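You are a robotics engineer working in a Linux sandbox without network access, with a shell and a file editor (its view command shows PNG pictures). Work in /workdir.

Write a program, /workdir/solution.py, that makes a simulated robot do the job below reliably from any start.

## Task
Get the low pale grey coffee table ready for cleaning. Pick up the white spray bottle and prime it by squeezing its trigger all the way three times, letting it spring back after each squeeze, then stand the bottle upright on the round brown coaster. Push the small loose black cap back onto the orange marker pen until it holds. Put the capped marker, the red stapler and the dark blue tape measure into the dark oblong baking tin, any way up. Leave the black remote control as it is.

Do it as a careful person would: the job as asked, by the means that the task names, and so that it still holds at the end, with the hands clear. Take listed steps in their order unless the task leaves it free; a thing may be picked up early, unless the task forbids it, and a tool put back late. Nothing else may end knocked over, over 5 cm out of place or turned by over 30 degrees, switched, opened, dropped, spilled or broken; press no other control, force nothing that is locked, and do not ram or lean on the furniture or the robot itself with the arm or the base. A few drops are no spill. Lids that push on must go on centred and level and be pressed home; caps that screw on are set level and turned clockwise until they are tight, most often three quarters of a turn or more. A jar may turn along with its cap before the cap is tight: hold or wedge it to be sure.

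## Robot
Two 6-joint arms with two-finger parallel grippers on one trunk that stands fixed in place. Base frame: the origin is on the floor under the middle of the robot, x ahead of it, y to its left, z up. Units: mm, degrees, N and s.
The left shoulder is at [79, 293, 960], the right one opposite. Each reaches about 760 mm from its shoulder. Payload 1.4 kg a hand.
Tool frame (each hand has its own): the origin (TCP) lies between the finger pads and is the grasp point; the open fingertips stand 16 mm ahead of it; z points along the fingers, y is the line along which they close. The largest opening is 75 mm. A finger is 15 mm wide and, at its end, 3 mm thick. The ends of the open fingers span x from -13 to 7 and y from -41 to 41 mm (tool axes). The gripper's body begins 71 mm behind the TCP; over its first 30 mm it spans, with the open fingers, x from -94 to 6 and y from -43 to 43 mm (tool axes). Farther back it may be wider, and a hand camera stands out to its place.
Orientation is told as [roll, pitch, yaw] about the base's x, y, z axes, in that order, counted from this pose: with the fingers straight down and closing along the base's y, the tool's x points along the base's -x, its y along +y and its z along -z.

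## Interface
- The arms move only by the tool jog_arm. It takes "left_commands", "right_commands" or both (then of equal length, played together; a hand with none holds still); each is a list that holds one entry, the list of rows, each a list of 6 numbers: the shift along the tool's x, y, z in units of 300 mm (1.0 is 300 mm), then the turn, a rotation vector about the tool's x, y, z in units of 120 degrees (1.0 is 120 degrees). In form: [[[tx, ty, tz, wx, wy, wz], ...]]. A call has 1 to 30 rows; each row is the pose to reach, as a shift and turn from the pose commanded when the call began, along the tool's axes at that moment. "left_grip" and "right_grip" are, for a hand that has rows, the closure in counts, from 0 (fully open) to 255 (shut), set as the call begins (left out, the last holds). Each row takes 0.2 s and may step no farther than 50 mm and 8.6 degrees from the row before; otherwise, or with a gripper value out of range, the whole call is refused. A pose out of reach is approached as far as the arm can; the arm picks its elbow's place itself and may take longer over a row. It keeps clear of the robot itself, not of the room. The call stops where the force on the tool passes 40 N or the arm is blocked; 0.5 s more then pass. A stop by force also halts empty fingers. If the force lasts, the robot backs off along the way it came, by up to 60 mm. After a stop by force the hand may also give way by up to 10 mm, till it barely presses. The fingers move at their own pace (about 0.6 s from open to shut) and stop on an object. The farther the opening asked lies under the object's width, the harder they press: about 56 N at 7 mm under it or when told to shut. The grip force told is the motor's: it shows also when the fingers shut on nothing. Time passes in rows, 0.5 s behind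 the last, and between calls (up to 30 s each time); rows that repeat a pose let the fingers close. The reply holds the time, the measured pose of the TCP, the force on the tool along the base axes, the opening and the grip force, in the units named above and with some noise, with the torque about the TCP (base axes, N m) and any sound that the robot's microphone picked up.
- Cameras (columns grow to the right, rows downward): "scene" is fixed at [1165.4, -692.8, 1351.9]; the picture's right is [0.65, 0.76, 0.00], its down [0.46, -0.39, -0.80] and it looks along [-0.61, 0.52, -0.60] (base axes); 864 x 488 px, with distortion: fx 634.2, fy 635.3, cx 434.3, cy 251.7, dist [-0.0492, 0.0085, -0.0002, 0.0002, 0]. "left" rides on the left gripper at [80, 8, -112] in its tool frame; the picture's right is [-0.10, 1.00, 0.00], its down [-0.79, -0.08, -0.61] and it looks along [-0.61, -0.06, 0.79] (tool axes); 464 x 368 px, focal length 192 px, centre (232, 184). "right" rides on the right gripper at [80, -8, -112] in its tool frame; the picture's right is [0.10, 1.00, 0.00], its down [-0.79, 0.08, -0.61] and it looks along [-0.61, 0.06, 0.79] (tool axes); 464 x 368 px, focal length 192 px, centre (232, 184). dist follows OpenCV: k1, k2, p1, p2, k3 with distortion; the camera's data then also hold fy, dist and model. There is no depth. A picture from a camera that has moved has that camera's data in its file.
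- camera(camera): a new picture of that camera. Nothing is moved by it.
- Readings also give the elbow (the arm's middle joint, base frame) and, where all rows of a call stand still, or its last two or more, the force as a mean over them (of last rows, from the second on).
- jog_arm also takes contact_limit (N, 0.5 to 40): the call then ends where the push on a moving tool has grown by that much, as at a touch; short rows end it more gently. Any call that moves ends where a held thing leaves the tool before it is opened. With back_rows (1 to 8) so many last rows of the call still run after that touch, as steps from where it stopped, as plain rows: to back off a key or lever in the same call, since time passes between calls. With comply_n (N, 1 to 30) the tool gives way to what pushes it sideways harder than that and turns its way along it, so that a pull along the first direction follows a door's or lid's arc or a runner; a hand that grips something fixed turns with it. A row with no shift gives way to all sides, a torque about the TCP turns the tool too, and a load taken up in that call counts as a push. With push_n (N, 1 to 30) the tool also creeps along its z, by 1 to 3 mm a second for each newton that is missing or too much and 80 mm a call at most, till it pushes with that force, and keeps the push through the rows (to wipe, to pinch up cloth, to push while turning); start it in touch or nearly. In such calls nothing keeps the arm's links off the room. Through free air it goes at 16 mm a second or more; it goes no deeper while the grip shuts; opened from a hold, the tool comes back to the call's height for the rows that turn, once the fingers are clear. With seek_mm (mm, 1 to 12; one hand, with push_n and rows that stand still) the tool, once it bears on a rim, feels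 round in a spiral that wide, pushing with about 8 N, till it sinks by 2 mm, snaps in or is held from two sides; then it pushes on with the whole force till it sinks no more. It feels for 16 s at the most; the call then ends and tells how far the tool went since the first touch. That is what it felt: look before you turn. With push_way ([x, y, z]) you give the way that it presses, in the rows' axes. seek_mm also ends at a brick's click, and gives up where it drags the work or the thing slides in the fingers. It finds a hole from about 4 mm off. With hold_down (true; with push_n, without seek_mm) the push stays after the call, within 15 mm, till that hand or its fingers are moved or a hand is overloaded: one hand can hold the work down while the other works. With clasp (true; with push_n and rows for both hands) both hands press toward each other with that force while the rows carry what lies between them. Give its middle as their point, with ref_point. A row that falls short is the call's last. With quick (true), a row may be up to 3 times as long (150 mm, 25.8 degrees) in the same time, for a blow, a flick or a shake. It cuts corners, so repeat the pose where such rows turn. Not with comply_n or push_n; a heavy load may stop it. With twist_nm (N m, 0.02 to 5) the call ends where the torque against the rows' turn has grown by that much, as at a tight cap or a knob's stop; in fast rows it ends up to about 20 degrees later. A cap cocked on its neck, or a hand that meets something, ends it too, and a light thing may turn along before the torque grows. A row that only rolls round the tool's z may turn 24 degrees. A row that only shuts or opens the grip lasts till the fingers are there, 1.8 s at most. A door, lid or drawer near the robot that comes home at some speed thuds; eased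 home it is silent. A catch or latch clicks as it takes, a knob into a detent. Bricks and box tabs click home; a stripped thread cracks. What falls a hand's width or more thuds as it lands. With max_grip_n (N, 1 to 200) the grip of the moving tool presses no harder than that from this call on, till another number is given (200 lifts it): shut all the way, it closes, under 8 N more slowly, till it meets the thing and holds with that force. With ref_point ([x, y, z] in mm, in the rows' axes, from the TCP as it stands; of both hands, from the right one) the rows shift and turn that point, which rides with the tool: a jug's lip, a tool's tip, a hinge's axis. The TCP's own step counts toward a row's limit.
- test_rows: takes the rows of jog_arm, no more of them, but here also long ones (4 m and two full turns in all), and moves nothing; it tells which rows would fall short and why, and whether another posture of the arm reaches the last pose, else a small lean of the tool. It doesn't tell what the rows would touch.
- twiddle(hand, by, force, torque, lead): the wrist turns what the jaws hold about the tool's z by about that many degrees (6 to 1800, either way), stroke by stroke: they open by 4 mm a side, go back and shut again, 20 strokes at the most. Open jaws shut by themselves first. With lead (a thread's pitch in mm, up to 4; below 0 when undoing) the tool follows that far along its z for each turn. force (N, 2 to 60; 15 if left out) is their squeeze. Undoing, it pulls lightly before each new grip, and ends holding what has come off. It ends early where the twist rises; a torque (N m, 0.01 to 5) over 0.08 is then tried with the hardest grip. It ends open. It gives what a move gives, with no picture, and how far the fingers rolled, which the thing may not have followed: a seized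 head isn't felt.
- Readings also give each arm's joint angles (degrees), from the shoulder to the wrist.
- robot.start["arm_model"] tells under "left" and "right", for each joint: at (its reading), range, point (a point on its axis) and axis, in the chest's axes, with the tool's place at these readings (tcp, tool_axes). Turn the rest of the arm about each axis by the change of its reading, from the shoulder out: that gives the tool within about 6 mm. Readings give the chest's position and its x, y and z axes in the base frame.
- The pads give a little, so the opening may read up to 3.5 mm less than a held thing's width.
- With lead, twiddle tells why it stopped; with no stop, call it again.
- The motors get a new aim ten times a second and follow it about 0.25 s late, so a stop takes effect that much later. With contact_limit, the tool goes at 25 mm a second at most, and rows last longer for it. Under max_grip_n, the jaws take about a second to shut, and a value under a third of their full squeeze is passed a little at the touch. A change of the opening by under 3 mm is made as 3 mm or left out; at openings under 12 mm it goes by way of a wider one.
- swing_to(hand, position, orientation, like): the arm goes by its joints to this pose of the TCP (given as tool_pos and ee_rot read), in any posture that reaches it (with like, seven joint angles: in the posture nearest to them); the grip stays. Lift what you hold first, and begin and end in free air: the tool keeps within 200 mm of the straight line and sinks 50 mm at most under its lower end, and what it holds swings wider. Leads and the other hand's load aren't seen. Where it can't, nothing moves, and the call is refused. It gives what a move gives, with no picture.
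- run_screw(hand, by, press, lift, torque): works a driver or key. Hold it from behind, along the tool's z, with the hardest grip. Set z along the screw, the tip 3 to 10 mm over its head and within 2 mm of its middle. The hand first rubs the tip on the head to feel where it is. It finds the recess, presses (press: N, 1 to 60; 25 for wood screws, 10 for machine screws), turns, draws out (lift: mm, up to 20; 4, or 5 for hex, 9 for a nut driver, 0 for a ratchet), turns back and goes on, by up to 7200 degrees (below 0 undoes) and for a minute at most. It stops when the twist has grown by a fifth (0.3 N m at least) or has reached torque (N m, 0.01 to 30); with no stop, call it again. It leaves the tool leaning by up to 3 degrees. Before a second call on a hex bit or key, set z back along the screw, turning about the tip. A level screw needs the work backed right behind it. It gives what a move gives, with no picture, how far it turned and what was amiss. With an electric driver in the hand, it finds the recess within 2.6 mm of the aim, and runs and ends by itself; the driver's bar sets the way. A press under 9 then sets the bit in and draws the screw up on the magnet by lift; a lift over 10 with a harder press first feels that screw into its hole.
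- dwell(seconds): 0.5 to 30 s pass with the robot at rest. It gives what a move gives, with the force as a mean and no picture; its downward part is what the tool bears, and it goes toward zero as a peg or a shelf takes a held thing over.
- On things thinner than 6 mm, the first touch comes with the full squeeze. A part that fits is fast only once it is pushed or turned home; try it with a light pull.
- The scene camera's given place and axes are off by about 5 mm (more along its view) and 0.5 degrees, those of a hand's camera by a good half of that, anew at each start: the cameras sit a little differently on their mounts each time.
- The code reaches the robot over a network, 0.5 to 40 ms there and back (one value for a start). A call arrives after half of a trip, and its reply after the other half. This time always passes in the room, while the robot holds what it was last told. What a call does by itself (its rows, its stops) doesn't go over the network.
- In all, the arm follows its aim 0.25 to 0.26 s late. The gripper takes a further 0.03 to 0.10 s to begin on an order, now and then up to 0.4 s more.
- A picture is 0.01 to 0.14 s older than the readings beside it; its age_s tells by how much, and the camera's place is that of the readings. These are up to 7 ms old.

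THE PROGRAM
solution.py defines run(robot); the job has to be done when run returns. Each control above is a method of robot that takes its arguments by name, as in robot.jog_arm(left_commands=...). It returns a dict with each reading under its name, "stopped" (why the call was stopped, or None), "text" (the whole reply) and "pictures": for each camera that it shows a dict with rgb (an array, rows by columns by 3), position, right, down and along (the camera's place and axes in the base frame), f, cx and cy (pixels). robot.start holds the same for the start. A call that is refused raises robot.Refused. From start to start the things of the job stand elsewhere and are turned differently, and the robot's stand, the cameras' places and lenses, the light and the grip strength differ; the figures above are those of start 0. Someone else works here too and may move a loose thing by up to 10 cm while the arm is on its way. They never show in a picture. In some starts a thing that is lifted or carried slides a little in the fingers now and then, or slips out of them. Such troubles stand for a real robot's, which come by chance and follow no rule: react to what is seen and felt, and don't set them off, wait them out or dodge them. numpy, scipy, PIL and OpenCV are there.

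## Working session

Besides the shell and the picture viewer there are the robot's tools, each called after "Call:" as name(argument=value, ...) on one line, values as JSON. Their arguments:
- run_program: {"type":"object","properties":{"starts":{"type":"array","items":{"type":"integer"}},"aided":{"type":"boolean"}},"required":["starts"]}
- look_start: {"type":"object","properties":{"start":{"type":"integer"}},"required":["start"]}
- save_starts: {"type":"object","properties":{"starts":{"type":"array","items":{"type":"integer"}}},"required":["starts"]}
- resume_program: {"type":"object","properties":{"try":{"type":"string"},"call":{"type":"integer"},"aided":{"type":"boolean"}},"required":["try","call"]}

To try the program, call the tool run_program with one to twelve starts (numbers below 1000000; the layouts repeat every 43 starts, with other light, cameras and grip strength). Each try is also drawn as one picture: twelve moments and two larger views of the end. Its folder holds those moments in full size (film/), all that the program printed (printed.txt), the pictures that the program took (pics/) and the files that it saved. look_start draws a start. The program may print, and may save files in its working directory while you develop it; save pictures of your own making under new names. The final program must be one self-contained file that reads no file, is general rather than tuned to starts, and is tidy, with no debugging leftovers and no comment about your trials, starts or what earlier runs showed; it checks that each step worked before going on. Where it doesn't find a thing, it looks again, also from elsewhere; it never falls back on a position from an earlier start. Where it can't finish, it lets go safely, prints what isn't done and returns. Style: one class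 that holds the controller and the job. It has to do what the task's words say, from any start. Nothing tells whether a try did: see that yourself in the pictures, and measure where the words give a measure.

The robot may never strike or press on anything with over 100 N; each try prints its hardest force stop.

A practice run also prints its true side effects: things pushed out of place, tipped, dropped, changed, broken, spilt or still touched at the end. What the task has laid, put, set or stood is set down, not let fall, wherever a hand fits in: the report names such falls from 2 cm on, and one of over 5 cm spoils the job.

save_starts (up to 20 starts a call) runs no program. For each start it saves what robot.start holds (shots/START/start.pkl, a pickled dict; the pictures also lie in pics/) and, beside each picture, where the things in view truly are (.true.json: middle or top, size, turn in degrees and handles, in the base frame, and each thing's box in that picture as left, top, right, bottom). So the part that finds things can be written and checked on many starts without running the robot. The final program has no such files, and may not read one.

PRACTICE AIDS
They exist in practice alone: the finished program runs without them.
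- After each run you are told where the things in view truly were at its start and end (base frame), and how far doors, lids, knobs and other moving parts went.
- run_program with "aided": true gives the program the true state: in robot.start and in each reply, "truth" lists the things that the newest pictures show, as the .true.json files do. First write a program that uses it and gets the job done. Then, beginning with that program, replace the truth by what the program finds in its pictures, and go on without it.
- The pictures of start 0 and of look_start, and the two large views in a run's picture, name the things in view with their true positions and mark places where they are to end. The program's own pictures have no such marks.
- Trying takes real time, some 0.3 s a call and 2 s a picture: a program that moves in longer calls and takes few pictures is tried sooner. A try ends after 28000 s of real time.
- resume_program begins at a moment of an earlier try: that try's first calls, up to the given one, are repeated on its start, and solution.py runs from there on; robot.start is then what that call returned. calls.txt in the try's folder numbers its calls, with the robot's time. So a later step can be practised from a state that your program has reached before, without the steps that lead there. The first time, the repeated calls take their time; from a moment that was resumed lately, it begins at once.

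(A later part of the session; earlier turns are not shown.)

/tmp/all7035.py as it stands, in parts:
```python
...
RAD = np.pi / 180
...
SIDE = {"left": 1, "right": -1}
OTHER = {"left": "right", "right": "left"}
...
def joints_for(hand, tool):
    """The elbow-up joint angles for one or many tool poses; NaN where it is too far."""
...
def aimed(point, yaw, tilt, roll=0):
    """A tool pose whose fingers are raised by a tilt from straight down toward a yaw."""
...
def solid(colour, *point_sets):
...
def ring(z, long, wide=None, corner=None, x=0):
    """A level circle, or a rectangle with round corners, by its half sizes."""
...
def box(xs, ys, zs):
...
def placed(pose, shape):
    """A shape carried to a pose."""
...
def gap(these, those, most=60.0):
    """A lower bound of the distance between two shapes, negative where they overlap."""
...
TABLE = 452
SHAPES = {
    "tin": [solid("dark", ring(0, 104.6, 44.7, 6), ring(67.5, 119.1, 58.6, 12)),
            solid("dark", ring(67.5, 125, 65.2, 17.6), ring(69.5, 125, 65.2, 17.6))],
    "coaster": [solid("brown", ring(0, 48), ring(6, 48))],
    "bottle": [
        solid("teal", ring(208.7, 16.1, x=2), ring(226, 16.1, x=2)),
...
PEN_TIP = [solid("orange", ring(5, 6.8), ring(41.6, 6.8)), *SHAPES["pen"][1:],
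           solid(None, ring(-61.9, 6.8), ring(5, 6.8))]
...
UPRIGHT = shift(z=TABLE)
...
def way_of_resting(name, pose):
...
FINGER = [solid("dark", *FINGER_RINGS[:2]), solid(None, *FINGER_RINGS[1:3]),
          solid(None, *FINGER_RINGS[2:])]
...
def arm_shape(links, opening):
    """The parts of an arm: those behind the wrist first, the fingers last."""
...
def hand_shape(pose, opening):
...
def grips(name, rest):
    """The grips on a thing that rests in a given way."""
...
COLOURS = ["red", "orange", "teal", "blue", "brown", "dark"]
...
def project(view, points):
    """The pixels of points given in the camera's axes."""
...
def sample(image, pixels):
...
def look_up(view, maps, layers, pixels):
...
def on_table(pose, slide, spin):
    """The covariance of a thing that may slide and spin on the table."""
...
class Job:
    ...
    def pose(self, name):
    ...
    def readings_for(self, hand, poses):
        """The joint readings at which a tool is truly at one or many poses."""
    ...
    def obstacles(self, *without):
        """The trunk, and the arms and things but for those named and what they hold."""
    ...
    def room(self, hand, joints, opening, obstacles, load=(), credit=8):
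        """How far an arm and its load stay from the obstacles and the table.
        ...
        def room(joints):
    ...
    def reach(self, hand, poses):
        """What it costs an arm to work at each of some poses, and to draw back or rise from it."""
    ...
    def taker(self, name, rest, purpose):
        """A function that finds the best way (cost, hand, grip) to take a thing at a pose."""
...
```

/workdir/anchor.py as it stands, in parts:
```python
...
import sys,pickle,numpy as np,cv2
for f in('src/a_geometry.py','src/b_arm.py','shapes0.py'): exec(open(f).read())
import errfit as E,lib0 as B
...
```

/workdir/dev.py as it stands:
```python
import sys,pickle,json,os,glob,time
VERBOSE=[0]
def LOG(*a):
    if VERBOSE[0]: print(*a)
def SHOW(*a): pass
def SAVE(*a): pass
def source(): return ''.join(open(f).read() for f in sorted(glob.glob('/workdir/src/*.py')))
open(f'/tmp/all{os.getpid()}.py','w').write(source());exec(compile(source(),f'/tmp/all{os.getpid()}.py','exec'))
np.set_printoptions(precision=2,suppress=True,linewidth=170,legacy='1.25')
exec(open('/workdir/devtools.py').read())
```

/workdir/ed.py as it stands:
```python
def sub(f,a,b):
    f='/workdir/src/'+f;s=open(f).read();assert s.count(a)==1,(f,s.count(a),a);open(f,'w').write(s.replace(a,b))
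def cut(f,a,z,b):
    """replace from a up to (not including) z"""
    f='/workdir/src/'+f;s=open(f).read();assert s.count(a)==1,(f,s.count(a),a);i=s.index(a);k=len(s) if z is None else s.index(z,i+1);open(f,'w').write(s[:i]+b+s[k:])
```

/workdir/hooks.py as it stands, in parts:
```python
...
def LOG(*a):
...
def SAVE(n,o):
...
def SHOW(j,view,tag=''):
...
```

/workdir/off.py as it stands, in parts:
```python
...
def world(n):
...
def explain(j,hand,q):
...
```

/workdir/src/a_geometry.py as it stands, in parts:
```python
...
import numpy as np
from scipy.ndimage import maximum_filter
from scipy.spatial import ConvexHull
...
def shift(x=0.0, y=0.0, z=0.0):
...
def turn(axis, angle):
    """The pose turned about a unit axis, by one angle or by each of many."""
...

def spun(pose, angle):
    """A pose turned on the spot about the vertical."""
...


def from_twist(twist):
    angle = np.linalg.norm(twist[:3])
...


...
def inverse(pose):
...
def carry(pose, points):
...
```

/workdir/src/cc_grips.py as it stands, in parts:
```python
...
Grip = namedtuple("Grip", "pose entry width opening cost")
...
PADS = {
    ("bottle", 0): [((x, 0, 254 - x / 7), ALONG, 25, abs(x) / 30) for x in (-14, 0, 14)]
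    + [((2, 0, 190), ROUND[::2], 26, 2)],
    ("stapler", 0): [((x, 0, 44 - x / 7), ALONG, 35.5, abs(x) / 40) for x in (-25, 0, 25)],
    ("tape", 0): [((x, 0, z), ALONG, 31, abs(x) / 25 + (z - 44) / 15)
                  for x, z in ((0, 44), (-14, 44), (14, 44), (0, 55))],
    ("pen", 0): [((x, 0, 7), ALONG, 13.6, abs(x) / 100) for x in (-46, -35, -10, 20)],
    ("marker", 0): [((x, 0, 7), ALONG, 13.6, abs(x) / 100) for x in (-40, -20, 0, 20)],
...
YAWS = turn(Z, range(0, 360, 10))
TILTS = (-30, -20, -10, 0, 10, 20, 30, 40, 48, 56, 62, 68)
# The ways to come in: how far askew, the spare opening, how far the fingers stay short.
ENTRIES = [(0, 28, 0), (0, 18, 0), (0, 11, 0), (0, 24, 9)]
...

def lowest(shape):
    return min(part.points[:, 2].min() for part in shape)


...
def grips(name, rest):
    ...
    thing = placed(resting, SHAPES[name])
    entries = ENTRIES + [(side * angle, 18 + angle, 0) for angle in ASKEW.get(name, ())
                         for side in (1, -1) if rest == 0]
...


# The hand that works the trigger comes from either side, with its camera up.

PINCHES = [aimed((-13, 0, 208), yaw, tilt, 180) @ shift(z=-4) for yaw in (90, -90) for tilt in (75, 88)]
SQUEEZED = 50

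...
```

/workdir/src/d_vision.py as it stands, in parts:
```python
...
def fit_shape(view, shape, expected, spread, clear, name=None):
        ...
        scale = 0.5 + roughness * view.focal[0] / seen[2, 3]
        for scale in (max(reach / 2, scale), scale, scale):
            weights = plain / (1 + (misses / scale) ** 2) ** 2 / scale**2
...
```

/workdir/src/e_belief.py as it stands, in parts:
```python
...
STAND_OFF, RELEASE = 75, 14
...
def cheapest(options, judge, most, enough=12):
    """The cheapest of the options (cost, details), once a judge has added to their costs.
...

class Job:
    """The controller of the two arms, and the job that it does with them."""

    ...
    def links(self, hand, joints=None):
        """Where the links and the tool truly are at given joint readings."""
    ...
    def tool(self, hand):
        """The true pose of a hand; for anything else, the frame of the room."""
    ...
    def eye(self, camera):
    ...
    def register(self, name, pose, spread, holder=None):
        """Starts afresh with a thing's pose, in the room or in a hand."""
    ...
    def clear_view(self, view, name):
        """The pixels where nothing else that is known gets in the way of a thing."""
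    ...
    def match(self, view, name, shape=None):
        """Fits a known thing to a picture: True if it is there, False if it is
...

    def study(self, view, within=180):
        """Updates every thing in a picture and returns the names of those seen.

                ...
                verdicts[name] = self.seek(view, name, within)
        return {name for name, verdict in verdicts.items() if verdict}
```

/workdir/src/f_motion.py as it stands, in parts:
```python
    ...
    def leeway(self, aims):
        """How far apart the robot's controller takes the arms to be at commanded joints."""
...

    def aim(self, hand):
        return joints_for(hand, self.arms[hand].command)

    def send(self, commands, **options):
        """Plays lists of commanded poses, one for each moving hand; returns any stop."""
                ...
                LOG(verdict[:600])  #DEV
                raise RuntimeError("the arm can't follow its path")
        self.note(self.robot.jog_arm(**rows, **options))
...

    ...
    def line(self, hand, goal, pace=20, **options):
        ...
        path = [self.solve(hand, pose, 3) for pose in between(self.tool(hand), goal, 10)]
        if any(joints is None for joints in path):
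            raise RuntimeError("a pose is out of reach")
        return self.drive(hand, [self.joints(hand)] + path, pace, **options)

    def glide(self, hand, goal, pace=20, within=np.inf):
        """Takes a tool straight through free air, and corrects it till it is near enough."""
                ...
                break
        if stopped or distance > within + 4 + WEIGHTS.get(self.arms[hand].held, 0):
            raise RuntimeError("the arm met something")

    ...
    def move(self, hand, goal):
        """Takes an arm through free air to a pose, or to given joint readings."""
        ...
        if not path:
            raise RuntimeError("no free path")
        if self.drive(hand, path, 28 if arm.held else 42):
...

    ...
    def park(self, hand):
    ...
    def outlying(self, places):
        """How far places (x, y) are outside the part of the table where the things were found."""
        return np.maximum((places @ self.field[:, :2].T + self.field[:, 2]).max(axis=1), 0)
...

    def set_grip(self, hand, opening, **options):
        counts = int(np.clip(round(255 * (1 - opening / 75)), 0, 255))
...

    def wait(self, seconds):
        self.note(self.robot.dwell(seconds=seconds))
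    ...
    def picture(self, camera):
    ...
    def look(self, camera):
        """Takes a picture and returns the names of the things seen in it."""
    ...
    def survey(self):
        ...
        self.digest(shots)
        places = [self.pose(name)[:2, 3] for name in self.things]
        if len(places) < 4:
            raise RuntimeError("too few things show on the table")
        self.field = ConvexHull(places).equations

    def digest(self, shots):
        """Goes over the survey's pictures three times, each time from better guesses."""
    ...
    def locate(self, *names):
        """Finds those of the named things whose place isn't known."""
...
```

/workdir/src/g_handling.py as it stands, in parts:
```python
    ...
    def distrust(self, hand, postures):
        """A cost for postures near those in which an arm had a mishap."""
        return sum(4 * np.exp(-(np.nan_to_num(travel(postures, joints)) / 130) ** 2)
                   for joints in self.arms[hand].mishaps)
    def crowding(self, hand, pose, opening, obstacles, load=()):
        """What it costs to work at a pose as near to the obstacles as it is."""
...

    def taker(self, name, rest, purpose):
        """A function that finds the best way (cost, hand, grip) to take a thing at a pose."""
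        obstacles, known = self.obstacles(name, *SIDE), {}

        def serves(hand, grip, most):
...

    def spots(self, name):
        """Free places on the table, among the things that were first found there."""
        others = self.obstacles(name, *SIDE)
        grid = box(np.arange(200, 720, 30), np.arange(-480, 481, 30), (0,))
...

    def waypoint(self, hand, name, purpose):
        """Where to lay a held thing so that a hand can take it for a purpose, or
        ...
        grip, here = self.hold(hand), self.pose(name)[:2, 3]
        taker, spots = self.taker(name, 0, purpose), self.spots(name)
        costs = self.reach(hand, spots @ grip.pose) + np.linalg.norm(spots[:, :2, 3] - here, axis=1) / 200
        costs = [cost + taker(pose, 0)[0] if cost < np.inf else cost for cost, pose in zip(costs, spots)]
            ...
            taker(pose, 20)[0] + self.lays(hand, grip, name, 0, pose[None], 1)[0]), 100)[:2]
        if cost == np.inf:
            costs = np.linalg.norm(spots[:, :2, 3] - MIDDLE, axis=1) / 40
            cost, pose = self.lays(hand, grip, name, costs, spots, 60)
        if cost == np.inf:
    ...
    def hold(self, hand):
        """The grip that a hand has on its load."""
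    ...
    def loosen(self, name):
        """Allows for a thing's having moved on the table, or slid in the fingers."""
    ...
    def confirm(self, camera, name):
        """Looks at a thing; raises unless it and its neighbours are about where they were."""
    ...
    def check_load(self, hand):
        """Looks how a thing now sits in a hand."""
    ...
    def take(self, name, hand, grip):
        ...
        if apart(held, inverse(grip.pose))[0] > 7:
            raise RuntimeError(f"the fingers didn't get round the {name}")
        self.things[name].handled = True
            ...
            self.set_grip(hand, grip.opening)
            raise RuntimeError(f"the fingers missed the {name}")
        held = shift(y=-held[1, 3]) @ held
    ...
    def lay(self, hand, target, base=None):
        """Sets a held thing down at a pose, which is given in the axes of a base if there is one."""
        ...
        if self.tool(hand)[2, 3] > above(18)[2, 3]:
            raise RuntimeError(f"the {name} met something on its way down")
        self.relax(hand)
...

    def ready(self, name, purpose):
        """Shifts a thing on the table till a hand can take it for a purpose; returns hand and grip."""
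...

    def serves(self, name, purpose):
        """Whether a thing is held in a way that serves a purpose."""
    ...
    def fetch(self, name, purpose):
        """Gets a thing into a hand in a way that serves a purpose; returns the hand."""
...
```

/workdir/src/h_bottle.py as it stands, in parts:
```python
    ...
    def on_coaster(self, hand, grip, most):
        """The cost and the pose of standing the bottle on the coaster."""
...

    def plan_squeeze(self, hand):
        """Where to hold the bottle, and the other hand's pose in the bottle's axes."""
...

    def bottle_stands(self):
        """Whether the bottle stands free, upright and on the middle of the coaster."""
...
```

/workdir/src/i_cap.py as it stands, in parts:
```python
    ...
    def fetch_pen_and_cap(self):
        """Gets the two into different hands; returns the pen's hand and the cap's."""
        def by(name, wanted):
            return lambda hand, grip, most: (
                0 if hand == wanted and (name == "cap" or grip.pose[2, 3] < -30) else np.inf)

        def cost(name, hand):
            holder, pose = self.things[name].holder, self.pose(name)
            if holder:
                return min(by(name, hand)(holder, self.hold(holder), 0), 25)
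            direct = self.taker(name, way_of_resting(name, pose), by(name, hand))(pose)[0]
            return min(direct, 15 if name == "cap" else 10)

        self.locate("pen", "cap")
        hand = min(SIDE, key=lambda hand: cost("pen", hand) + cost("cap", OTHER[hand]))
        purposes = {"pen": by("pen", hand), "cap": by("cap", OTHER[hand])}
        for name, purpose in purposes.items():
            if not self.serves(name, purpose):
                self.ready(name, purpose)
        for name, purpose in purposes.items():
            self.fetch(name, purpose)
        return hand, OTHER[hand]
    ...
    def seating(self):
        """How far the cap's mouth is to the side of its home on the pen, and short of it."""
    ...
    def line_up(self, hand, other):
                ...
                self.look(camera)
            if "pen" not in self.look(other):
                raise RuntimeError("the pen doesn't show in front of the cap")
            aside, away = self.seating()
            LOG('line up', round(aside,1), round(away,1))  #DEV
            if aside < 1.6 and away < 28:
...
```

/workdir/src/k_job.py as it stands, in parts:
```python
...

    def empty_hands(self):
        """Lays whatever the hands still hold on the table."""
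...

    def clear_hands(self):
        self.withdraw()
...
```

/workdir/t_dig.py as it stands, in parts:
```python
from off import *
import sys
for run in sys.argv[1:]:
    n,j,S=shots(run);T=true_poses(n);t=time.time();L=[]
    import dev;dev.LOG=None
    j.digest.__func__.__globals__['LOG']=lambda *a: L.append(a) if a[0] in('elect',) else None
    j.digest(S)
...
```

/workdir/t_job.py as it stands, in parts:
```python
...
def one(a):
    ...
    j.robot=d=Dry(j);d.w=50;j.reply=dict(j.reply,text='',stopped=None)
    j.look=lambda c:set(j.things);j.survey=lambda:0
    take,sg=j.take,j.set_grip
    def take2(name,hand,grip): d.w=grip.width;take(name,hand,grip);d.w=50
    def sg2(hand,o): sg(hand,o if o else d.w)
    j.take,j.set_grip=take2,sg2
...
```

View /workdir/v/o.jpg

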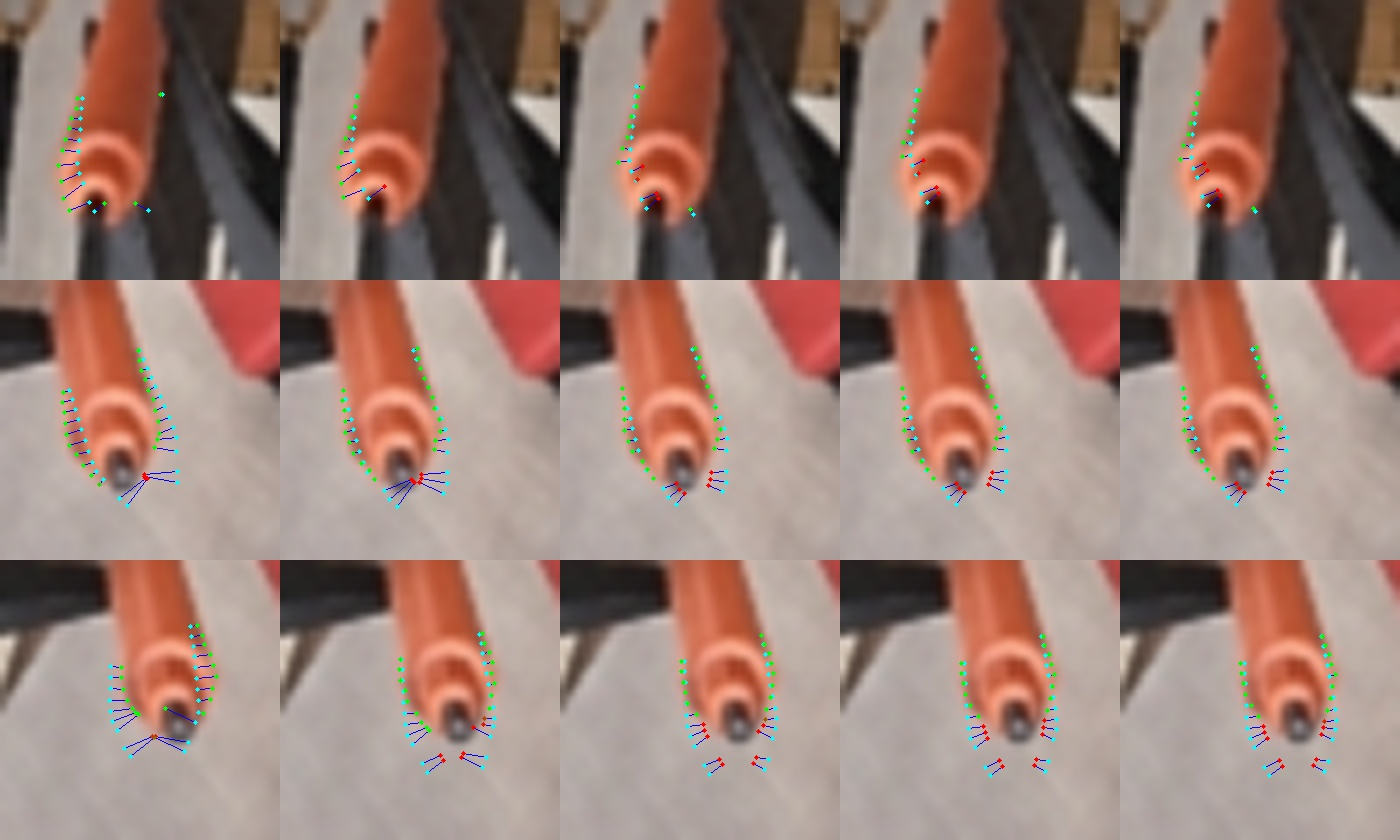

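```bash
cd /workdir; python - <<'E'
from ed import *
sub('d_vision.py','for scale in (max(reach / 2, scale), scale, scale):','for scale in np.maximum(scale, np.multiply(reach, (0.7, 0.5, 0.35))):')
E
timeout 300 python t_tip.py 0 022_start6 | head -4; timeout 300 python t_tip.py 0.4 022_start0 022_start2 022_start6 | cut -c5-120; (OMP_NUM_THREADS=1 timeout 400 python t_dig.py 022_start0 022_start2 & OMP_NUM_THREADS=1 timeout 400 python t_dig.py 022_start5 022_start6; wait)
```

```text
022_start6 43 None [ 1.8 60.6] [ 1.8 60.6] [ 1.8 60.6] [(0.46, 0.44, 1.8), (0.28, 0.45, 1.7), None]
022_start6 46 None [ 2.2 60.8] [ 2.2 60.8] [ 2.2 60.8] [(0.57, 0.54, 2.0), (0.4, 0.49, 3.9), None]
022_start6 51 None [ 2.8 58.4] [ 2.8 58.4] [ 2.8 58.4] [(0.5, 0.92, 0.5), (0.53, 0.57, 0.8), (1.0, 0.26, 0.4)]
022_start6 54 True [18.4 60.7] [12.7 62.5] [12.7 62.5] [(0.63, 0.96, 4.4), (0.67, 0.51, 1.2), (1.0, 0.26, 0.3)]
start0 39 True [ 2.5 62.1] [ 5.2 64.4] [ 5.3 65.1] [(1.0, 0.93, 0.9), (0.93, 0.49, 0.2), (1.0, 0.34, 0.1)]
start0 42 True [ 3.6 70.5] [ 3.6 70.8] [ 3. 71.] [(0.96, 0.93, 0.6), (0.89, 0.47, 0.6), (1.0, 0.34, 0.0)]
start0 53 True [ 3.7 61.5] [ 8.  60.5] [ 8.6 60.2] [(1.0, 1.0, 3.0), (1.0, 0.52, 0.4), (1.0, 0.34, 0.0)]
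start0 56 True [ 0.7 60.5] [ 7.9 59.9] [ 8.3 59.7] [(1.0, 1.0, 3.0), (1.0, 0.52, 0.3), (1.0, 0.34, 0.0)]
start0 59 True [ 2.9 36.9] [ 1.7 36.4] [ 2.  36.6] [(1.0, 0.97, 2.1), (1.0, 0.53, 0.4), (1.0, 0.29, 0.0)]
start0 62 True [ 7.5 24.6] [ 3.7 24.8] [ 3.4 25.2] [(1.0, 0.88, 1.1), (1.0, 0.47, 0.9), (1.0, 0.19, 0.0)]
start0 65 True [ 1.2 25.9] [ 3.9 24.2] [ 4.1 24. ] [(1.0, 0.7, 1.5), (1.0, 0.42, 0.6), (1.0, 0.13, 0.1)]
start0 68 True [ 3.  23.7] [ 2.2 23.4] [ 2.4 23.4] [(1.0, 0.76, 2.3), (1.0, 0.43, 0.2), (1.0, 0.17, 0.0)]
start2 48 True [ 4.7 59.1] [18.7 55.3] [18.6 54.8] [(1.0, 0.64, 2.1), (1.0, 0.44, 0.4), None]
start2 51 True [19.3 57.5] [19.7 56. ] [18.9 54.9] [(1.0, 0.78, 0.3), (1.0, 0.47, 0.7), None]
start2 54 True [ 2.7 35.8] [ 3.4 36.9] [ 3.8 37.4] [(1.0, 0.61, 0.8), (0.93, 0.36, 0.2), None]
start2 59 True [ 1.9 60.9] [ 4.4 58.9] [ 4.9 59.3] [(0.91, 0.88, 0.4), (0.88, 0.49, 0.2), (0.95, 0.33, 0.6)]
start2 62 True [ 2.2 64.7] [ 3.7 62.1] [ 4.  60.6] [(0.96, 0.99, 0.4), (0.93, 0.52, 0.4), (0.91, 0.33, 0.0)]
start2 65 True [ 0.6 35. ] [ 1.2 33. ] [ 1.5 32.1] [(1.0, 0.87, 0.3), (0.89, 0.49, 0.2), (1.0, 0.24, 0.1)]
start2 68 True [ 2.4 26.6] [ 2.  24.8] [ 2.2 24.2] [(0.91, 0.76, 0.2), (0.88, 0.47, 0.1), (1.0, 0.18, 0.0)]
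start2 71 True [ 1.4 25.6] [ 2.7 22.9] [ 3.1 21.9] [(0.87, 0.81, 0.3), (0.79, 0.49, 0.1), (1.0, 0.18, 0.0)]
start6 43 True [ 1.8 60.6] [ 7.9 61.9] [ 7.9 61.9] [(0.84, 0.56, 1.7), (0.65, 0.42, 0.4), None]
start6 46 True [ 2.2 60.8] [ 8.2 62. ] [ 8.2 62. ] [(0.79, 0.56, 1.4), (0.65, 0.42, 0.2), None]
start6 51 True [ 2.8 58.4] [10.9 61.6] [11.4 61.4] [(0.95, 0.74, 2.6), (0.98, 0.53, 0.1), (1.0, 0.26, 0.3)]
start6 54 True [18.4 60.7] [11.9 61.6] [10.5 61.5] [(0.83, 0.93, 3.5), (0.93, 0.56, 2.2), (1.0, 0.26, 0.3)]
start6 59 True [ 2.6 60.4] [ 3.2 60.1] [ 3.5 60.6] [(1.0, 0.55, 0.2), (0.98, 0.32, 0.8), None]
start6 62 True [ 5.2 60.4] [ 3.4 60.8] [ 3.4 60.8] [(1.0, 0.56, 0.7), (0.67, 0.27, 0.1), None]
start6 67 True [ 2.6 60.3] [ 6.  61.1] [ 6.2 60.8] [(0.96, 0.92, 0.5), (0.98, 0.5, 0.1), (1.0, 0.15, 0.1)]
start6 70 True [ 5.9 61.7] [ 6.3 61. ] [ 6.4 60.7] [(0.99, 1.0, 0.2), (0.99, 0.54, 0.1), (1.0, 0.15, 0.1)]
start6 73 True [ 2.9 36.6] [ 2.4 37.3] [ 2.3 37.1] [(0.91, 0.97, 0.1), (0.93, 0.53, 0.1), None]
start6 76 True [ 1.9 25.7] [ 4.1 25.5] [ 4.4 25.1] [(1.0, 0.94, 0.3), (1.0, 0.53, 0.1), None]
start6 79 True [ 3.2 24.2] [ 3.  24.6] [ 2.9 24.4] [(0.95, 0.77, 0.1), (0.96, 0.48, 0.0), None]
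start6 82 True [ 3.7 25.1] [ 4.3 24.1] [ 4.7 23.5] [(1.0, 0.91, 0.1), (1.0, 0.54, 0.1), None]
start6 85 True [ 0.9 22.8] [ 1.  22.4] [ 1.3 21.9] [(1.0, 0.79, 0.1), (1.0, 0.46, 0.1), None]
022_start5 9s bottle 2.3/-1(5) coaster 3.4/0(8) pen 2.0/-2(7) cap 1.2/0(3) tin 4.9/-0(8) stapler 1.2/-1(4) tape 3.9/0(5)
    elect stapler [(1.1, 277.0, -275.0, 95), (0.65, 278.0, -275.0, -84)]
    elect tin [(1.22, 320.0, 35.0, 89), (-0.16, 320.0, 64.0, 89), (-0.4, 726.0, 183.0, 90), (-0.23, 717.0, 118.0, 90), (0.28, 323.0, 6.0, 89), (0.75, 323.0, 16.0, 89)]
    elect tape [(0.73, 332.0, 204.0, 162), (0.27, 325.0, 194.0, -31)]
    elect remote [(1.75, 603.0, -304.0, 62), (1.82, 604.0, -319.0, 59), (1.19, 598.0, -295.0, 59), (1.82, 612.0, -301.0, 60)]
    elect cap [(0.6, 234.0, -97.0, 0), (0.54, 234.0, -106.0, 1)]
022_start6 8s bottle 1.2/0(6) coaster 4.4/0(9) pen 6.0/-1(9) cap 7.0/0(8) tin 9.3/1(9) stapler 8.0/1(5) tape 6.7/0(3)
    elect stapler [(1.22, 281.0, -233.0, 71), (0.63, 279.0, -238.0, -108)]
    elect pen [(3.23, 441.0, -61.0, 16), (2.95, 434.0, -66.0, -164)]
    elect tin [(1.62, 424.0, 207.0, -17), (1.75, 424.0, 203.0, 163)]
    elect cap [(3.35, 326.0, -12.0, 0), (-0.51, 799.0, 685.0, 0)]
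022_start0 9s bottle 11.2/1(7) coaster 9.0/0(7) pen 5.5/-1(9) cap 4.0/0(4) tin 4.6/1(9) stapler 5.0/1(6) tape 4.6/180(4) remote 8.7/1(9)
    elect tin [(1.56, 425.0, 44.0, 2), (-1.48, 426.0, 79.0, 1), (1.54, 427.0, 43.0, -179)]
    elect tape [(1.16, 282.0, 207.0, 35), (1.15, 279.0, 205.0, -142)]
    elect remote [(1.11, 696.0, -259.0, 61), (0.85, 684.0, -254.0, 60)]
    elect cap [(1.82, 319.0, -66.0, 0), (0.83, 311.0, -68.0, 0), (-1.98, 847.0, 651.0, 0)]
022_start2 9s bottle 15.1/2(3) coaster 15.4/0(9) pen 12.8/-1(9) cap 10.1/0(5) tin 10.3/1(7) stapler 12.4/1(9) tape 13.7/2(7) remote 15.7/1(6)
    elect tin [(1.16, 362.0, 210.0, -2), (1.16, 360.0, 210.0, 177), (1.16, 370.0, 208.0, -3), (1.25, 367.0, 207.0, 178)]
    elect tape [(1.55, 423.0, 346.0, 54), (1.42, 431.0, 343.0, 49), (1.44, 423.0, 347.0, -124)]
    elect remote [(1.2, 646.0, -95.0, 61), (-1.81, 732.0, -354.0, 2), (1.12, 646.0, -85.0, 62), (1.04, 637.0, -85.0, 61)]
    elect cap [(1.68, 268.0, 104.0, 0), (-0.74, 743.0, 531.0, 0), (-0.81, 810.0, 728.0, 0)]
```

```bash
cd /workdir; cat > /tmp/t4.py <<'E'
import sys;sys.path.insert(0,'/workdir')
from off import *
for n,name in ((3,'cap'),(13,'cap'),(3,'stapler'),(4,'bottle'),(17,'bottle'),(6,'bottle')):
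    j=world(n);P=j.pose(name);G=grips(name,0);E=np.array([g.entry for g in G]);print(n,name,len(G),'best',j.taker(name,0,lambda *_:0)(P)[0])
    for h in SIDE:
        c=j.reach(h,P@E);i=np.argsort(c)[:400];i=i[np.isfinite(c[i])]
        if len(i):
            rows=[(round(c[k],1),round(G[k].cost,1),round(np.arccos(-(P@E[k])[2,2])/RAD),j.readings_for(h,P@E[k]).round().tolist(),round(j.room(h,j.readings_for(h,P@E[k]),G[k].opening,j.obstacles(name,*SIDE),(),16))) for k in i]
            print('  ',h,len(i),*rows[:3],sep='\n      ')
E
timeout 300 python /tmp/t4.py
```

```text
3 cap 960 best inf
  
      left
      6
      (0.6, 3.4, 56, [-24.0, 113.0, 46.0, -34.0, 5.0, 4.0], -4)
      (0.6, 3.4, 56, [-28.0, 113.0, 45.0, -33.0, -10.0, -7.0], -5)
      (0.7, 3.2, 48, [-24.0, 112.0, 39.0, -19.0, 4.0, 4.0], -1)
13 cap 960 best 7.56043913416967
  
      left
      4
      (0.8, 3.4, 56, [-23.0, 114.0, 42.0, -32.0, 5.0, 4.0], 1)
      (0.8, 3.4, 56, [-27.0, 114.0, 41.0, -31.0, -10.0, -7.0], -5)
      (0.9, 3.2, 48, [-24.0, 114.0, 34.0, -16.0, 5.0, 4.0], -1)
3 stapler 478 best inf
4 bottle 418 best inf
17 bottle 418 best 0.7530430383743332
  
      left
      81
      (0.0, 3.6, 68, [-25.0, 73.0, 84.0, -45.0, -12.0, -5.0], 60)
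      (0.0, 3.4, 56, [-28.0, 73.0, 66.0, -11.0, -27.0, -20.0], 60)
      (0.0, 2.9, 62, [-24.0, 73.0, 76.0, -31.0, -11.0, -6.0], 60)
  
      right
      33
      (0.0, 3.6, 68, [34.0, 83.0, 60.0, -30.0, 9.0, 4.0], 60)
      (0.1, 4.3, 68, [39.0, 84.0, 55.0, -23.0, 30.0, 14.0], 60)
      (0.1, 3.3, 62, [34.0, 83.0, 54.0, -18.0, 9.0, 5.0], 60)
6 bottle 418 best 3.441713660153853
  
      left
      4
      (0.3, 3.6, 68, [-25.0, 88.0, 40.0, 6.0, -58.0, -40.0], 60)
      (0.4, 3.1, 68, [-23.0, 89.0, 39.0, 5.0, -57.0, -38.0], 60)
      (0.6, 3.3, 62, [-24.0, 90.0, 32.0, 19.0, -53.0, -45.0], 60)
```

```bash
cd /workdir; cat > /tmp/t4.py <<'E'
import sys;sys.path.insert(0,'/workdir')
from off import *
thing=placed(UPRIGHT,SHAPES['bottle'])
for h in (190,194,198):
 for yaw in (0,45,90,135,180):
  print(h,yaw,[[ (round(g),int(k)) for hs in [hand_shape(aimed((2,0,TABLE+h),yaw,tilt),o)] for gs in [[gap(hs,[p],20) for p in thing]] for g,k in [(min(gs),np.argmin(gs))]][0] for tilt in (56,68,80) for o in (54,44,34)])
j=world(3);P=j.pose('cap');G=grips('cap',0);E=np.array([g.entry for g in G]);c=j.reach('left',P@E)
for k in np.argsort(c)[:4]: j.reply['left_width']=G[k].opening;print(explain(j,'left',j.readings_for('left',P@E[k])))
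E
timeout 300 python /tmp/t4.py
```

```text
190 0 [(-28, 2), (-28, 2), (-28, 2), (-19, 2), (-19, 2), (-19, 2), (-7, 2), (-7, 2), (-7, 2)]
190 45 [(-16, 2), (-19, 5), (-24, 5), (-19, 2), (-17, 2), (-20, 5), (-12, 2), (-13, 4), (-10, 3)]
190 90 [(-13, 6), (-14, 6), (-14, 6), (-6, 6), (-6, 6), (-6, 6), (1, 6), (1, 6), (1, 0)]
190 135 [(-10, 6), (-15, 6), (-18, 6), (-10, 6), (-15, 6), (-18, 6), (-6, 6), (-9, 6), (-12, 6)]
190 180 [(-3, 5), (-3, 5), (-3, 5), (7, 5), (6, 0), (1, 0), (11, 0), (6, 0), (1, 0)]
194 0 [(-25, 2), (-25, 2), (-25, 2), (-18, 2), (-18, 2), (-18, 2), (-6, 2), (-6, 2), (-6, 2)]
194 45 [(-16, 2), (-19, 5), (-24, 5), (-19, 2), (-17, 2), (-20, 5), (-13, 2), (-13, 2), (-11, 3)]
194 90 [(-13, 6), (-15, 6), (-15, 6), (-8, 6), (-8, 6), (-8, 6), (-1, 6), (-1, 6), (-1, 6)]
194 135 [(-10, 6), (-14, 6), (-17, 5), (-10, 6), (-15, 6), (-20, 6), (-9, 6), (-12, 6), (-14, 6)]
194 180 [(0, 5), (0, 5), (0, 5), (9, 5), (6, 0), (1, 0), (11, 0), (6, 0), (1, 0)]
198 0 [(-23, 2), (-23, 2), (-23, 2), (-16, 2), (-16, 2), (-16, 2), (-6, 2), (-6, 2), (-6, 2)]
198 45 [(-18, 2), (-19, 5), (-24, 5), (-19, 2), (-17, 5), (-20, 5), (-15, 2), (-13, 2), (-12, 3)]
198 90 [(-13, 6), (-17, 6), (-16, 6), (-10, 6), (-10, 6), (-10, 6), (-4, 6), (-4, 6), (-4, 6)]
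198 135 [(-10, 6), (-15, 6), (-17, 5), (-10, 6), (-15, 6), (-20, 6), (-10, 6), (-14, 6), (-17, 6)]
198 180 [(2, 5), (2, 5), (1, 0), (10, 5), (6, 0), (1, 0), (11, 0), (6, 0), (1, 0)]
({'pen': 4, 'cap': 12, 'tin': -4}, 'low', 12, 'leeway', 60)
({'pen': 0, 'cap': 12, 'tin': -5}, 'low', 12, 'leeway', 60)
({'pen': 22, 'cap': 12, 'tin': -1}, 'low', 15, 'leeway', 60)
({'pen': 22, 'cap': 12, 'tin': -1}, 'low', 15, 'leeway', 60)
```

```bash
cd /workdir; cat > /tmp/e9.py <<'E'
import sys;sys.path.insert(0,'/workdir')
from ed import *
# grips with lean
cut('cc_grips.py','# The ways to come in','def lowest','''# The ways to come in: how far askew, how far leaning to a side, the spare
# opening, and how far the fingers stay short. The crooked ones are for long reaches.
ENTRIES = [(0, 0, 28, 0), (0, 0, 18, 0), (0, 0, 11, 0), (0, 0, 24, 9)]
CROOKED = {"bottle": [(18, 0, 36, 0), (35, 0, 45, 0)],
           "stapler": [(15, 0, 33, 0), (30, 0, 40, 0), (45, 0, 40, 0), (45, 14, 40, 0), (45, -14, 40, 0)],
           "tape": [(15, 0, 33, 0)], "pen": [(20, 0, 38, 0)], "marker": [(20, 0, 38, 0)],
           "cap": [(0, 15, 24, 9)]}


''')
cut('cc_grips.py','    entries = ENTRIES + [','# The hand that works','''    entries = ENTRIES + [(side * askew, side * lean, spare, short) for side in (1, -1)
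                         for askew, lean, spare, short in CROOKED[name] if rest == 0]
    for (x, y, height), yaws, width, cost in PADS[name, rest]:
        for yaw, tilt, (askew, lean, spare, short) in itertools.product(yaws, TILTS, entries):
            if (short and height < 20) or (lean and tilt < 30):
                continue
            pose = aimed((x, y, TABLE + height), yaw, tilt) @ shift(z=-short)
            pose[2, 3] += max(0, TABLE + 1.5 - lowest(placed(pose, FINGER)))
            entry = spun(spun(pose, lean, turn(Z, yaw)[:3, 0]), askew)
            opening = min(width + spare, 75)
            hands = [hand_shape(entry @ shift(z=-back), opening) for back in (0, 25)]
            hands.append(hand_shape(pose, width + 8))
            if (lowest(hands[0][:4]) > TABLE + 6 and lowest(hands[0]) > TABLE + 1
                    and all(gap(hand, thing, 2) > 1.5 for hand in hands)):
                found.append(Grip(inverse(resting) @ pose, inverse(resting) @ entry, width, opening,
                                  cost + (tilt / 60) ** 2 + max(0, 28 - spare) / 14
                                  + (abs(askew) + abs(lean)) / 10 + short / 4))
    return found


''')
sub('cc_grips.py','for x in (-46, -35, -10, 20)]','for x in (-46, -35, -22, -10, 20)]')
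sub('cc_grips.py','SQUEEZED = 50','SQUEEZED = 51  # the opening with the trigger home, at the most\nPINCH_FORCE = 35  # N')
cut('a_geometry.py','def spun(','def from_twist','''def spun(pose, angle, axis=Z):
    """A pose turned on the spot about one of the room's directions."""
    return shift(*pose[:3, 3]) @ turn(axis, angle) @ shift(*-pose[:3, 3]) @ pose


''')
# mishaps
sub('f_motion.py','''    def aim(self, hand):''','''    def mishap(self, hand, what, joints=None):
        """Returns the error for a mishap, and has later plans avoid the arm's posture."""
        self.arms[hand].mishaps.append(self.joints(hand) if joints is None else joints)
        return RuntimeError(what)

    def aim(self, hand):''')
sub('f_motion.py','''raise RuntimeError("the arm can't follow its path")''','''raise self.mishap(hand, "the arm can't follow its path", joints_for(hand, poses[-1]))''')
sub('f_motion.py','''        if any(joints is None for joints in path):
            raise RuntimeError("a pose is out of reach")''','''        if any(joints is None for joints in path):
            raise self.mishap(hand, "a pose is out of reach")''')
sub('f_motion.py','''WEIGHTS.get(self.arms[hand].held, 0):
            raise RuntimeError("the arm met something")''','''WEIGHTS.get(self.arms[hand].held, 0):
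            raise self.mishap(hand, "the arm met something")''')
sub('f_motion.py','raise RuntimeError("no free path")','raise self.mishap(hand, "no free path", goal)')
sub('g_handling.py','''raise RuntimeError(f"the fingers didn't get round the {name}")''','''raise self.mishap(hand, f"the fingers didn't get round the {name}")''')
sub('g_handling.py','''raise RuntimeError(f"the fingers missed the {name}")''','''raise self.mishap(hand, f"the fingers missed the {name}")''')
sub('g_handling.py','''raise RuntimeError(f"the {name} met something on its way down")''','''raise self.mishap(hand, f"the {name} met something on its way down")''')
sub('g_handling.py','sum(4 * np.exp','sum(2 * np.exp')
cut('f_motion.py','    def set_grip(','    def wait(','''    def set_grip(self, hand, opening, force=200):
        counts = int(np.clip(round(255 * (1 - opening / 75)), 0, 255))
        self.send({hand: [self.arms[hand].command] * 2}, max_grip_n=force, **{hand + "_grip": counts})

''')
# table chart
sub('f_motion.py','''        places = [self.pose(name)[:2, 3] for name in self.things]
        if len(places) < 4:
            raise RuntimeError("too few things show on the table")
        self.field = ConvexHull(places).equations

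''','''        if len(self.things) < 4:
            raise RuntimeError("too few things show on the table")
        self.chart_table(shots)

    def chart_table(self, shots):
        """Notes the field where things may be laid: among the things, and on bare
        table between the arms, well away from its edges."""
        now, votes = self.reply, 0
        grid = np.stack(np.meshgrid(np.arange(100, 700, 10), np.arange(-400, 400, 10),
                                    [TABLE]), axis=-1)[:, :, 0]
        for self.reply, view in shots:
            seen = carry(inverse(self.eye(view.camera)), grid)
            pixels = np.clip(project(view, seen), -10, 2000)
            usable = look_up(view, self.clear_view(view, "tin")[None], 0, pixels) & (seen[..., 2] > 40)
            votes = votes + usable * (sample(view.pale, pixels) - 0.6)
        self.reply = now
        bare = grid[minimum_filter(votes, 17, mode="constant") > 0]
        SAVE('votes', votes)  #DEV
        self.field = ConvexHull([*bare[:, :2], *(self.pose(name)[:2, 3] for name in self.things)]).equations

''')
sub('f_motion.py','''are outside the part of the table where the things were found."""''','''are outside the field where things may be laid."""''')
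sub('a_geometry.py','import maximum_filter','import maximum_filter, minimum_filter')
# pen direction check
sub('e_belief.py','''    def study(self, view, within=180):''','''    def find_nib(self, view):
        """Turns the lying pen end for end if a close picture shows its black nib at the butt."""
        pose = self.pose("pen")
        ends = carry(inverse(self.eye(view.camera)) @ pose, [57.5 * Z, -66.5 * Z])
        pixels = project(view, ends)
        nib, butt = look_up(view, view.maps, COLOURS.index("dark"), pixels)
        LOG('nib', round(float(nib - butt), 2), ends[:, 2].max().round(), look_up(view, self.clear_view(view, "pen")[None], 0, pixels))  #DEV
        if (ends[:, 2].max() < 330 and butt > nib + 0.5
                and look_up(view, self.clear_view(view, "pen")[None], 0, pixels).all()):
            pose = spun(pose @ shift(z=-9), 180)
            self.register("pen", pose, on_table(pose, 4, 2))

    def study(self, view, within=180):''')
sub('e_belief.py','''        return {name for name, verdict''','''        if verdicts.get("pen") and not self.things["pen"].holder:
            self.find_nib(view)
        return {name for name, verdict''')
# handling
sub('g_handling.py','''    def taker(self, name, rest, purpose):
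        """A function that finds the best way (cost, hand, grip) to take a thing at a pose."""
        obstacles, known = self.obstacles(name, *SIDE), {}''','''    def taker(self, name, rest, purpose, *without):
        """A function that finds the best way (cost, hand, grip) to take a thing at a pose."""
        obstacles, known = self.obstacles(name, *SIDE, *without), {}''')
sub('g_handling.py','''    def spots(self, name):
        """Free places on the table, among the things that were first found there."""
        others = self.obstacles(name, *SIDE)''','''    def best_take(self, name, purpose, *without):
        """The best way (cost, hand, grip) to take a thing where it is, with some others gone."""
        pose = self.pose(name)
        return self.taker(name, way_of_resting(name, pose), purpose, *without)(pose)

    def spots(self, name, kept_free):
        """Poses on the table where a thing has room."""
        others = self.obstacles(name, *SIDE) + list(kept_free)''')
sub('g_handling.py','def waypoint(self, hand, name, purpose):','def waypoint(self, hand, name, purpose, kept_free=()):')
sub('g_handling.py','self.spots(name)\n','self.spots(name, kept_free)\n')
cut('g_handling.py','    def ready(','    def serves(self, name','''    def clear_beside(self, name):
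        """Moves aside one of the job's loose things that keeps the hands from another."""
        for other in ("pen", "cap", "marker", "stapler", "tape"):
            if other != name and other in self.things and not self.things[other].holder:
                cost, hand, grip = self.best_take(name, any_grip, other)
                cost, *choice = self.best_take(other, any_grip) if cost < np.inf else (cost,)
                if cost < np.inf:
                    joints = self.readings_for(hand, self.pose(name) @ grip.entry)
                    kept_free = arm_shape(self.links(hand, joints), 75)
                    self.take(other, *choice)
                    return self.lay(choice[0], self.waypoint(choice[0], other, any_grip, kept_free))
        raise RuntimeError(f"no way to get hold of the {name}")

    def ready(self, name, purpose):
        """Shifts a thing on the table till a hand can take it for a purpose; returns hand and grip."""
        for _ in range(5):
            holder = self.things[name].holder
            if holder:
                self.lay(holder, self.waypoint(holder, name, purpose))
                self.look(holder)
            cost, *choice = self.best_take(name, purpose)
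            LOG('ready', name, round(cost,2))  #DEV
            if cost < np.inf:
                return choice
            cost, *choice = self.best_take(name, any_grip)
            if cost < np.inf:
                self.take(name, *choice)
            elif any(arm.held for arm in self.arms.values()):
                self.empty_hands()
            else:
                self.clear_beside(name)
        raise RuntimeError(f"no good way to hold the {name}")

    def empty_hands(self):
        """Lays whatever the hands hold on the table."""
        for hand, arm in self.arms.items():
            if arm.held:
                self.lay(hand, self.waypoint(hand, arm.held, any_grip))

''')
cut('k_job.py','    def empty_hands(','    def clear_hands','')
sub('e_belief.py','''class Job:''','''def any_grip(*_):
    """The purpose that every hand and grip serves."""
    return 0


class Job:''')
# bottle
cut('h_bottle.py','    def plan_squeeze(','    def bottle_stands','''    def squeezer(self):
        """A function that finds, for a hand and its grip, the best way to work the trigger:
        the cost, the bottle's pose, and the other hand's pose in the bottle's axes."""
        obstacles, here = self.obstacles("bottle", *SIDE), self.pose("bottle")[:3, 3]
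        places = [place for place in box(range(330, 640, 30), range(-210, 211, 30), (TABLE + 50, TABLE + 105))
                  if gap([solid(None, ring(0, 56) + place, ring(270, 56) + place)], obstacles) > 25]
        poses = np.concatenate([shift(*place) @ YAWS for place in places] * len(PINCHES))
        pinches = np.repeat(PINCHES, len(poses) // len(PINCHES), axis=0)
        costs = np.linalg.norm((poses[:, :3, 3] - here) * [1, 1, 3], axis=1) / 300
        costs = {hand: costs + self.outlying(poses[:, :2, 3]) / 40 + self.reach(OTHER[hand], poses @ pinches)
                 for hand in SIDE}

        def best(hand, grip, most):
            def judge(pose, pinch):
                other, joints = OTHER[hand], self.readings_for(hand, pose @ grip.pose)
                if min(self.leeway({hand: joints, other: self.readings_for(other, pose @ pinch @ shift(z=-back))})
                       for back in (0, STAND_OFF)) < 8:
                    return np.inf
                holder = arm_shape(self.links(hand, joints), grip.width)
                return (self.crowding(hand, pose @ grip.pose, grip.width, obstacles)
                        + self.crowding(other, pose @ pinch, 75, obstacles + holder))

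            some = np.flatnonzero(costs[hand] < np.inf)
            sums = costs[hand][some] + self.reach(hand, poses[some] @ grip.pose)
            return cheapest([(sums[i], poses[some[i]], pinches[some[i]])
                             for i in np.argsort(sums)[:1 + 8 * most]], judge, 8 * most, most // 5 + 1)

        return best

    def squeeze(self, hand, pinch, force):
        """Pinches the trigger once and lets it spring back; returns whether it went all the way."""
        self.loosen("bottle")
        self.confirm(hand, "bottle")
        self.glide(hand, self.pose("bottle") @ pinch, 8, 2)
        self.set_grip(hand, 0, force)
        heard = self.reply["text"]
        self.wait(0.8)
        home = "click" in heard + self.reply["text"] or SQUEEZED - 7 < self.opening(hand) < SQUEEZED
        LOG('squeezed', self.opening(hand), home)  #DEV
        self.squeezes += home
        self.set_grip(hand, 75)
        self.wait(0.8)
        return home

    def prime_bottle(self):
        if self.squeezes >= 3:
            return
        self.locate("bottle", "coaster")
        squeezer = self.squeezer()
        hand = self.fetch("bottle", lambda hand, grip, most: np.inf if grip.pose[2, 3] < 235 else (
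            squeezer(hand, grip, most)[0] / 2 + min(self.on_coaster(hand, grip, most)[0], 5)))
        other, (cost, pose, pinch) = OTHER[hand], self.squeezer()(hand, self.hold(hand), 80)
        LOG('squeeze plan', round(cost,2), pose is not None and pose[:3,3])  #DEV
        if cost == np.inf:
            raise RuntimeError("no place to work the trigger")
        self.park(other)
        self.set_grip(other, 75)
        self.move(hand, pose @ self.hold(hand).pose)
        self.check_load(hand)
        self.glide(hand, pose @ self.hold(hand).pose, 10, 5)
        self.move(other, self.pose("bottle") @ pinch @ shift(z=-STAND_OFF))
        self.confirm(other, "bottle")
        self.glide(other, self.pose("bottle") @ pinch @ shift(z=-35), 8, 2)
        while self.squeezes < 3:
            if not (self.squeeze(other, pinch, PINCH_FORCE) or self.squeeze(other, pinch, 200)):
                raise self.mishap(other, "the trigger doesn't go all the way")
        self.glide(other, self.tool(other) @ shift(z=-STAND_OFF), 12)

''')
cut('i_cap.py','        def by(name, wanted):','        self.locate("pen", "cap")','''        def by(name, wanted):
            def purpose(hand, grip, _):
                """The pen's nib had best point to the camera's side, and stand well out."""
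                sideways, _, forward, place = grip.pose[2]
                if hand != wanted or name == "cap":
                    return 0 if hand == wanted else np.inf
                if sideways > 0:
                    return 0 if place < -5 else np.inf
                return 1.5 if place < -32 and forward > -0.1 else np.inf

            return purpose

        def cost(name, hand):
            holder = self.things[name].holder
            if holder:
                return min(by(name, hand)(holder, self.hold(holder), 0), 25)
            return min(self.best_take(name, by(name, hand))[0], 15 if name == "cap" else 10)

''')
sub('i_cap.py','''        if cost == np.inf:
            raise RuntimeError("no place to cap the pen")''','''        if cost == np.inf:
            self.empty_hands()
            raise RuntimeError("no place to cap the pen")''')
cut('i_cap.py','''            if "pen" not in self.look(other):''','''            aside, away = self.seating()
            LOG('line up\'''','''            if not self.sight_tip(other):
                raise RuntimeError("the pen doesn't show in front of the cap")
''')
sub('i_cap.py','''    def line_up(self, hand, other):''','''    def sight_tip(self, camera):
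        """Looks along the cap at the pen's tip, trusting little else on where that is sideways."""
        view, slot = self.picture(camera), self.slot["pen"]
        self.spread[slot, slot] += np.diag([3, 3, 0, 4, 4, 0]) ** 2
        seen = self.match(view, "pen", PEN_TIP)
        seen = "pen" in self.study(view) or seen
        SHOW(self, view)  #DEV
        return seen

    def line_up(self, hand, other):''')
E
python /tmp/e9.py && python - <<'E'
s=open('/workdir/t_job.py').read()
s=s.replace("j.look=lambda c:set(j.things);","j.look=lambda c:set(j.things);j.sight_tip=lambda c:True;y0=j.pose('pen')[1,3];fl=n in(3,13);j.field=ConvexHull([*(j.pose(k)[:2,3] for k in j.things),*box((360 if fl else j.pose('pen')[0,3]-130,560),(max(y0-230,-310),310),(0,))[:,:2]]).equations;")
s=s.replace("def sg2(hand,o):","def sg2(hand,o,*a):")
open('/workdir/t_job.py','w').write(s)
E
OMP_NUM_THREADS=1 timeout 570 python t_job.py 0
```

```text
 0  37s botL botL penR capL penR capL marR staR tapL  ['no place to cap the pen@cap_pen>line_up>plan_mating'] 
 1  15s botL penR capL marL staR tapL   
 2  10s botL penR capL marL staL tapL   
 3   4s botL tapR Not done: cap the pen; put the marker in the tin; put the stapler in the tin ['no way to get hold of the cap@cap_pen>fetch_pen_and_cap>ready>clear_beside', 'the pen has no cap on@<lambda>>stow', 'no way to get hold of the stapler@stow>fetch>ready>clear_beside'] 
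 4   8s botL penR capL marL staR tapL   
 5  15s botR penR penR penL capR staR tapL   
 6  12s botL penR capL marL staR staL tapL   
 7   8s botL penR capL marL staR tapL   
 8   6s botL penL capR staR tapL   
 9  12s botL penL capR staR staL tapL   
10   9s botL penR capL marL staR tapL   
11  11s botR penR penL capR penL capR staR tapL  ['no place to cap the pen@cap_pen>line_up>plan_mating'] 
12  13s botR penR capL marR staR tapL   
13  10s botR staL staR tapR Not done: cap the pen; put the marker in the tin ['no way to get hold of the cap@cap_pen>fetch_pen_and_cap>ready>clear_beside', 'the pen has no cap on@<lambda>>stow'] 
14   6s botR penR capL staR tapL   
15   9s botL penR capL marL staR tapL   
16   7s botL penR capL staR tapL   
17   7s botR penR capL staR tapL   
18  12s botL penR capL marL staR staL tapL   
19   6s botL penR capL staR tapL   
20   9s botR penR penL capR marR staR tapR   
21  10s botL penL capR staR tapL   
22   6s botL penR capL staR tapL   
23  23s botR penR capL penR capL penR capL penR capL marL staR tapL  ['no place to cap the pen@cap_pen>line_up>plan_mating'] 
24  11s botR penR penL capR marL staR tapL   
25   9s botR penR capL staR tapL   
26   9s botR penR penL capR marR staR tapR   
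27   9s botL penR capL marL staR tapL   
28  10s botR penR penL capR marR staR tapR   
29  13s botL penR capL marL staL tapL   
```

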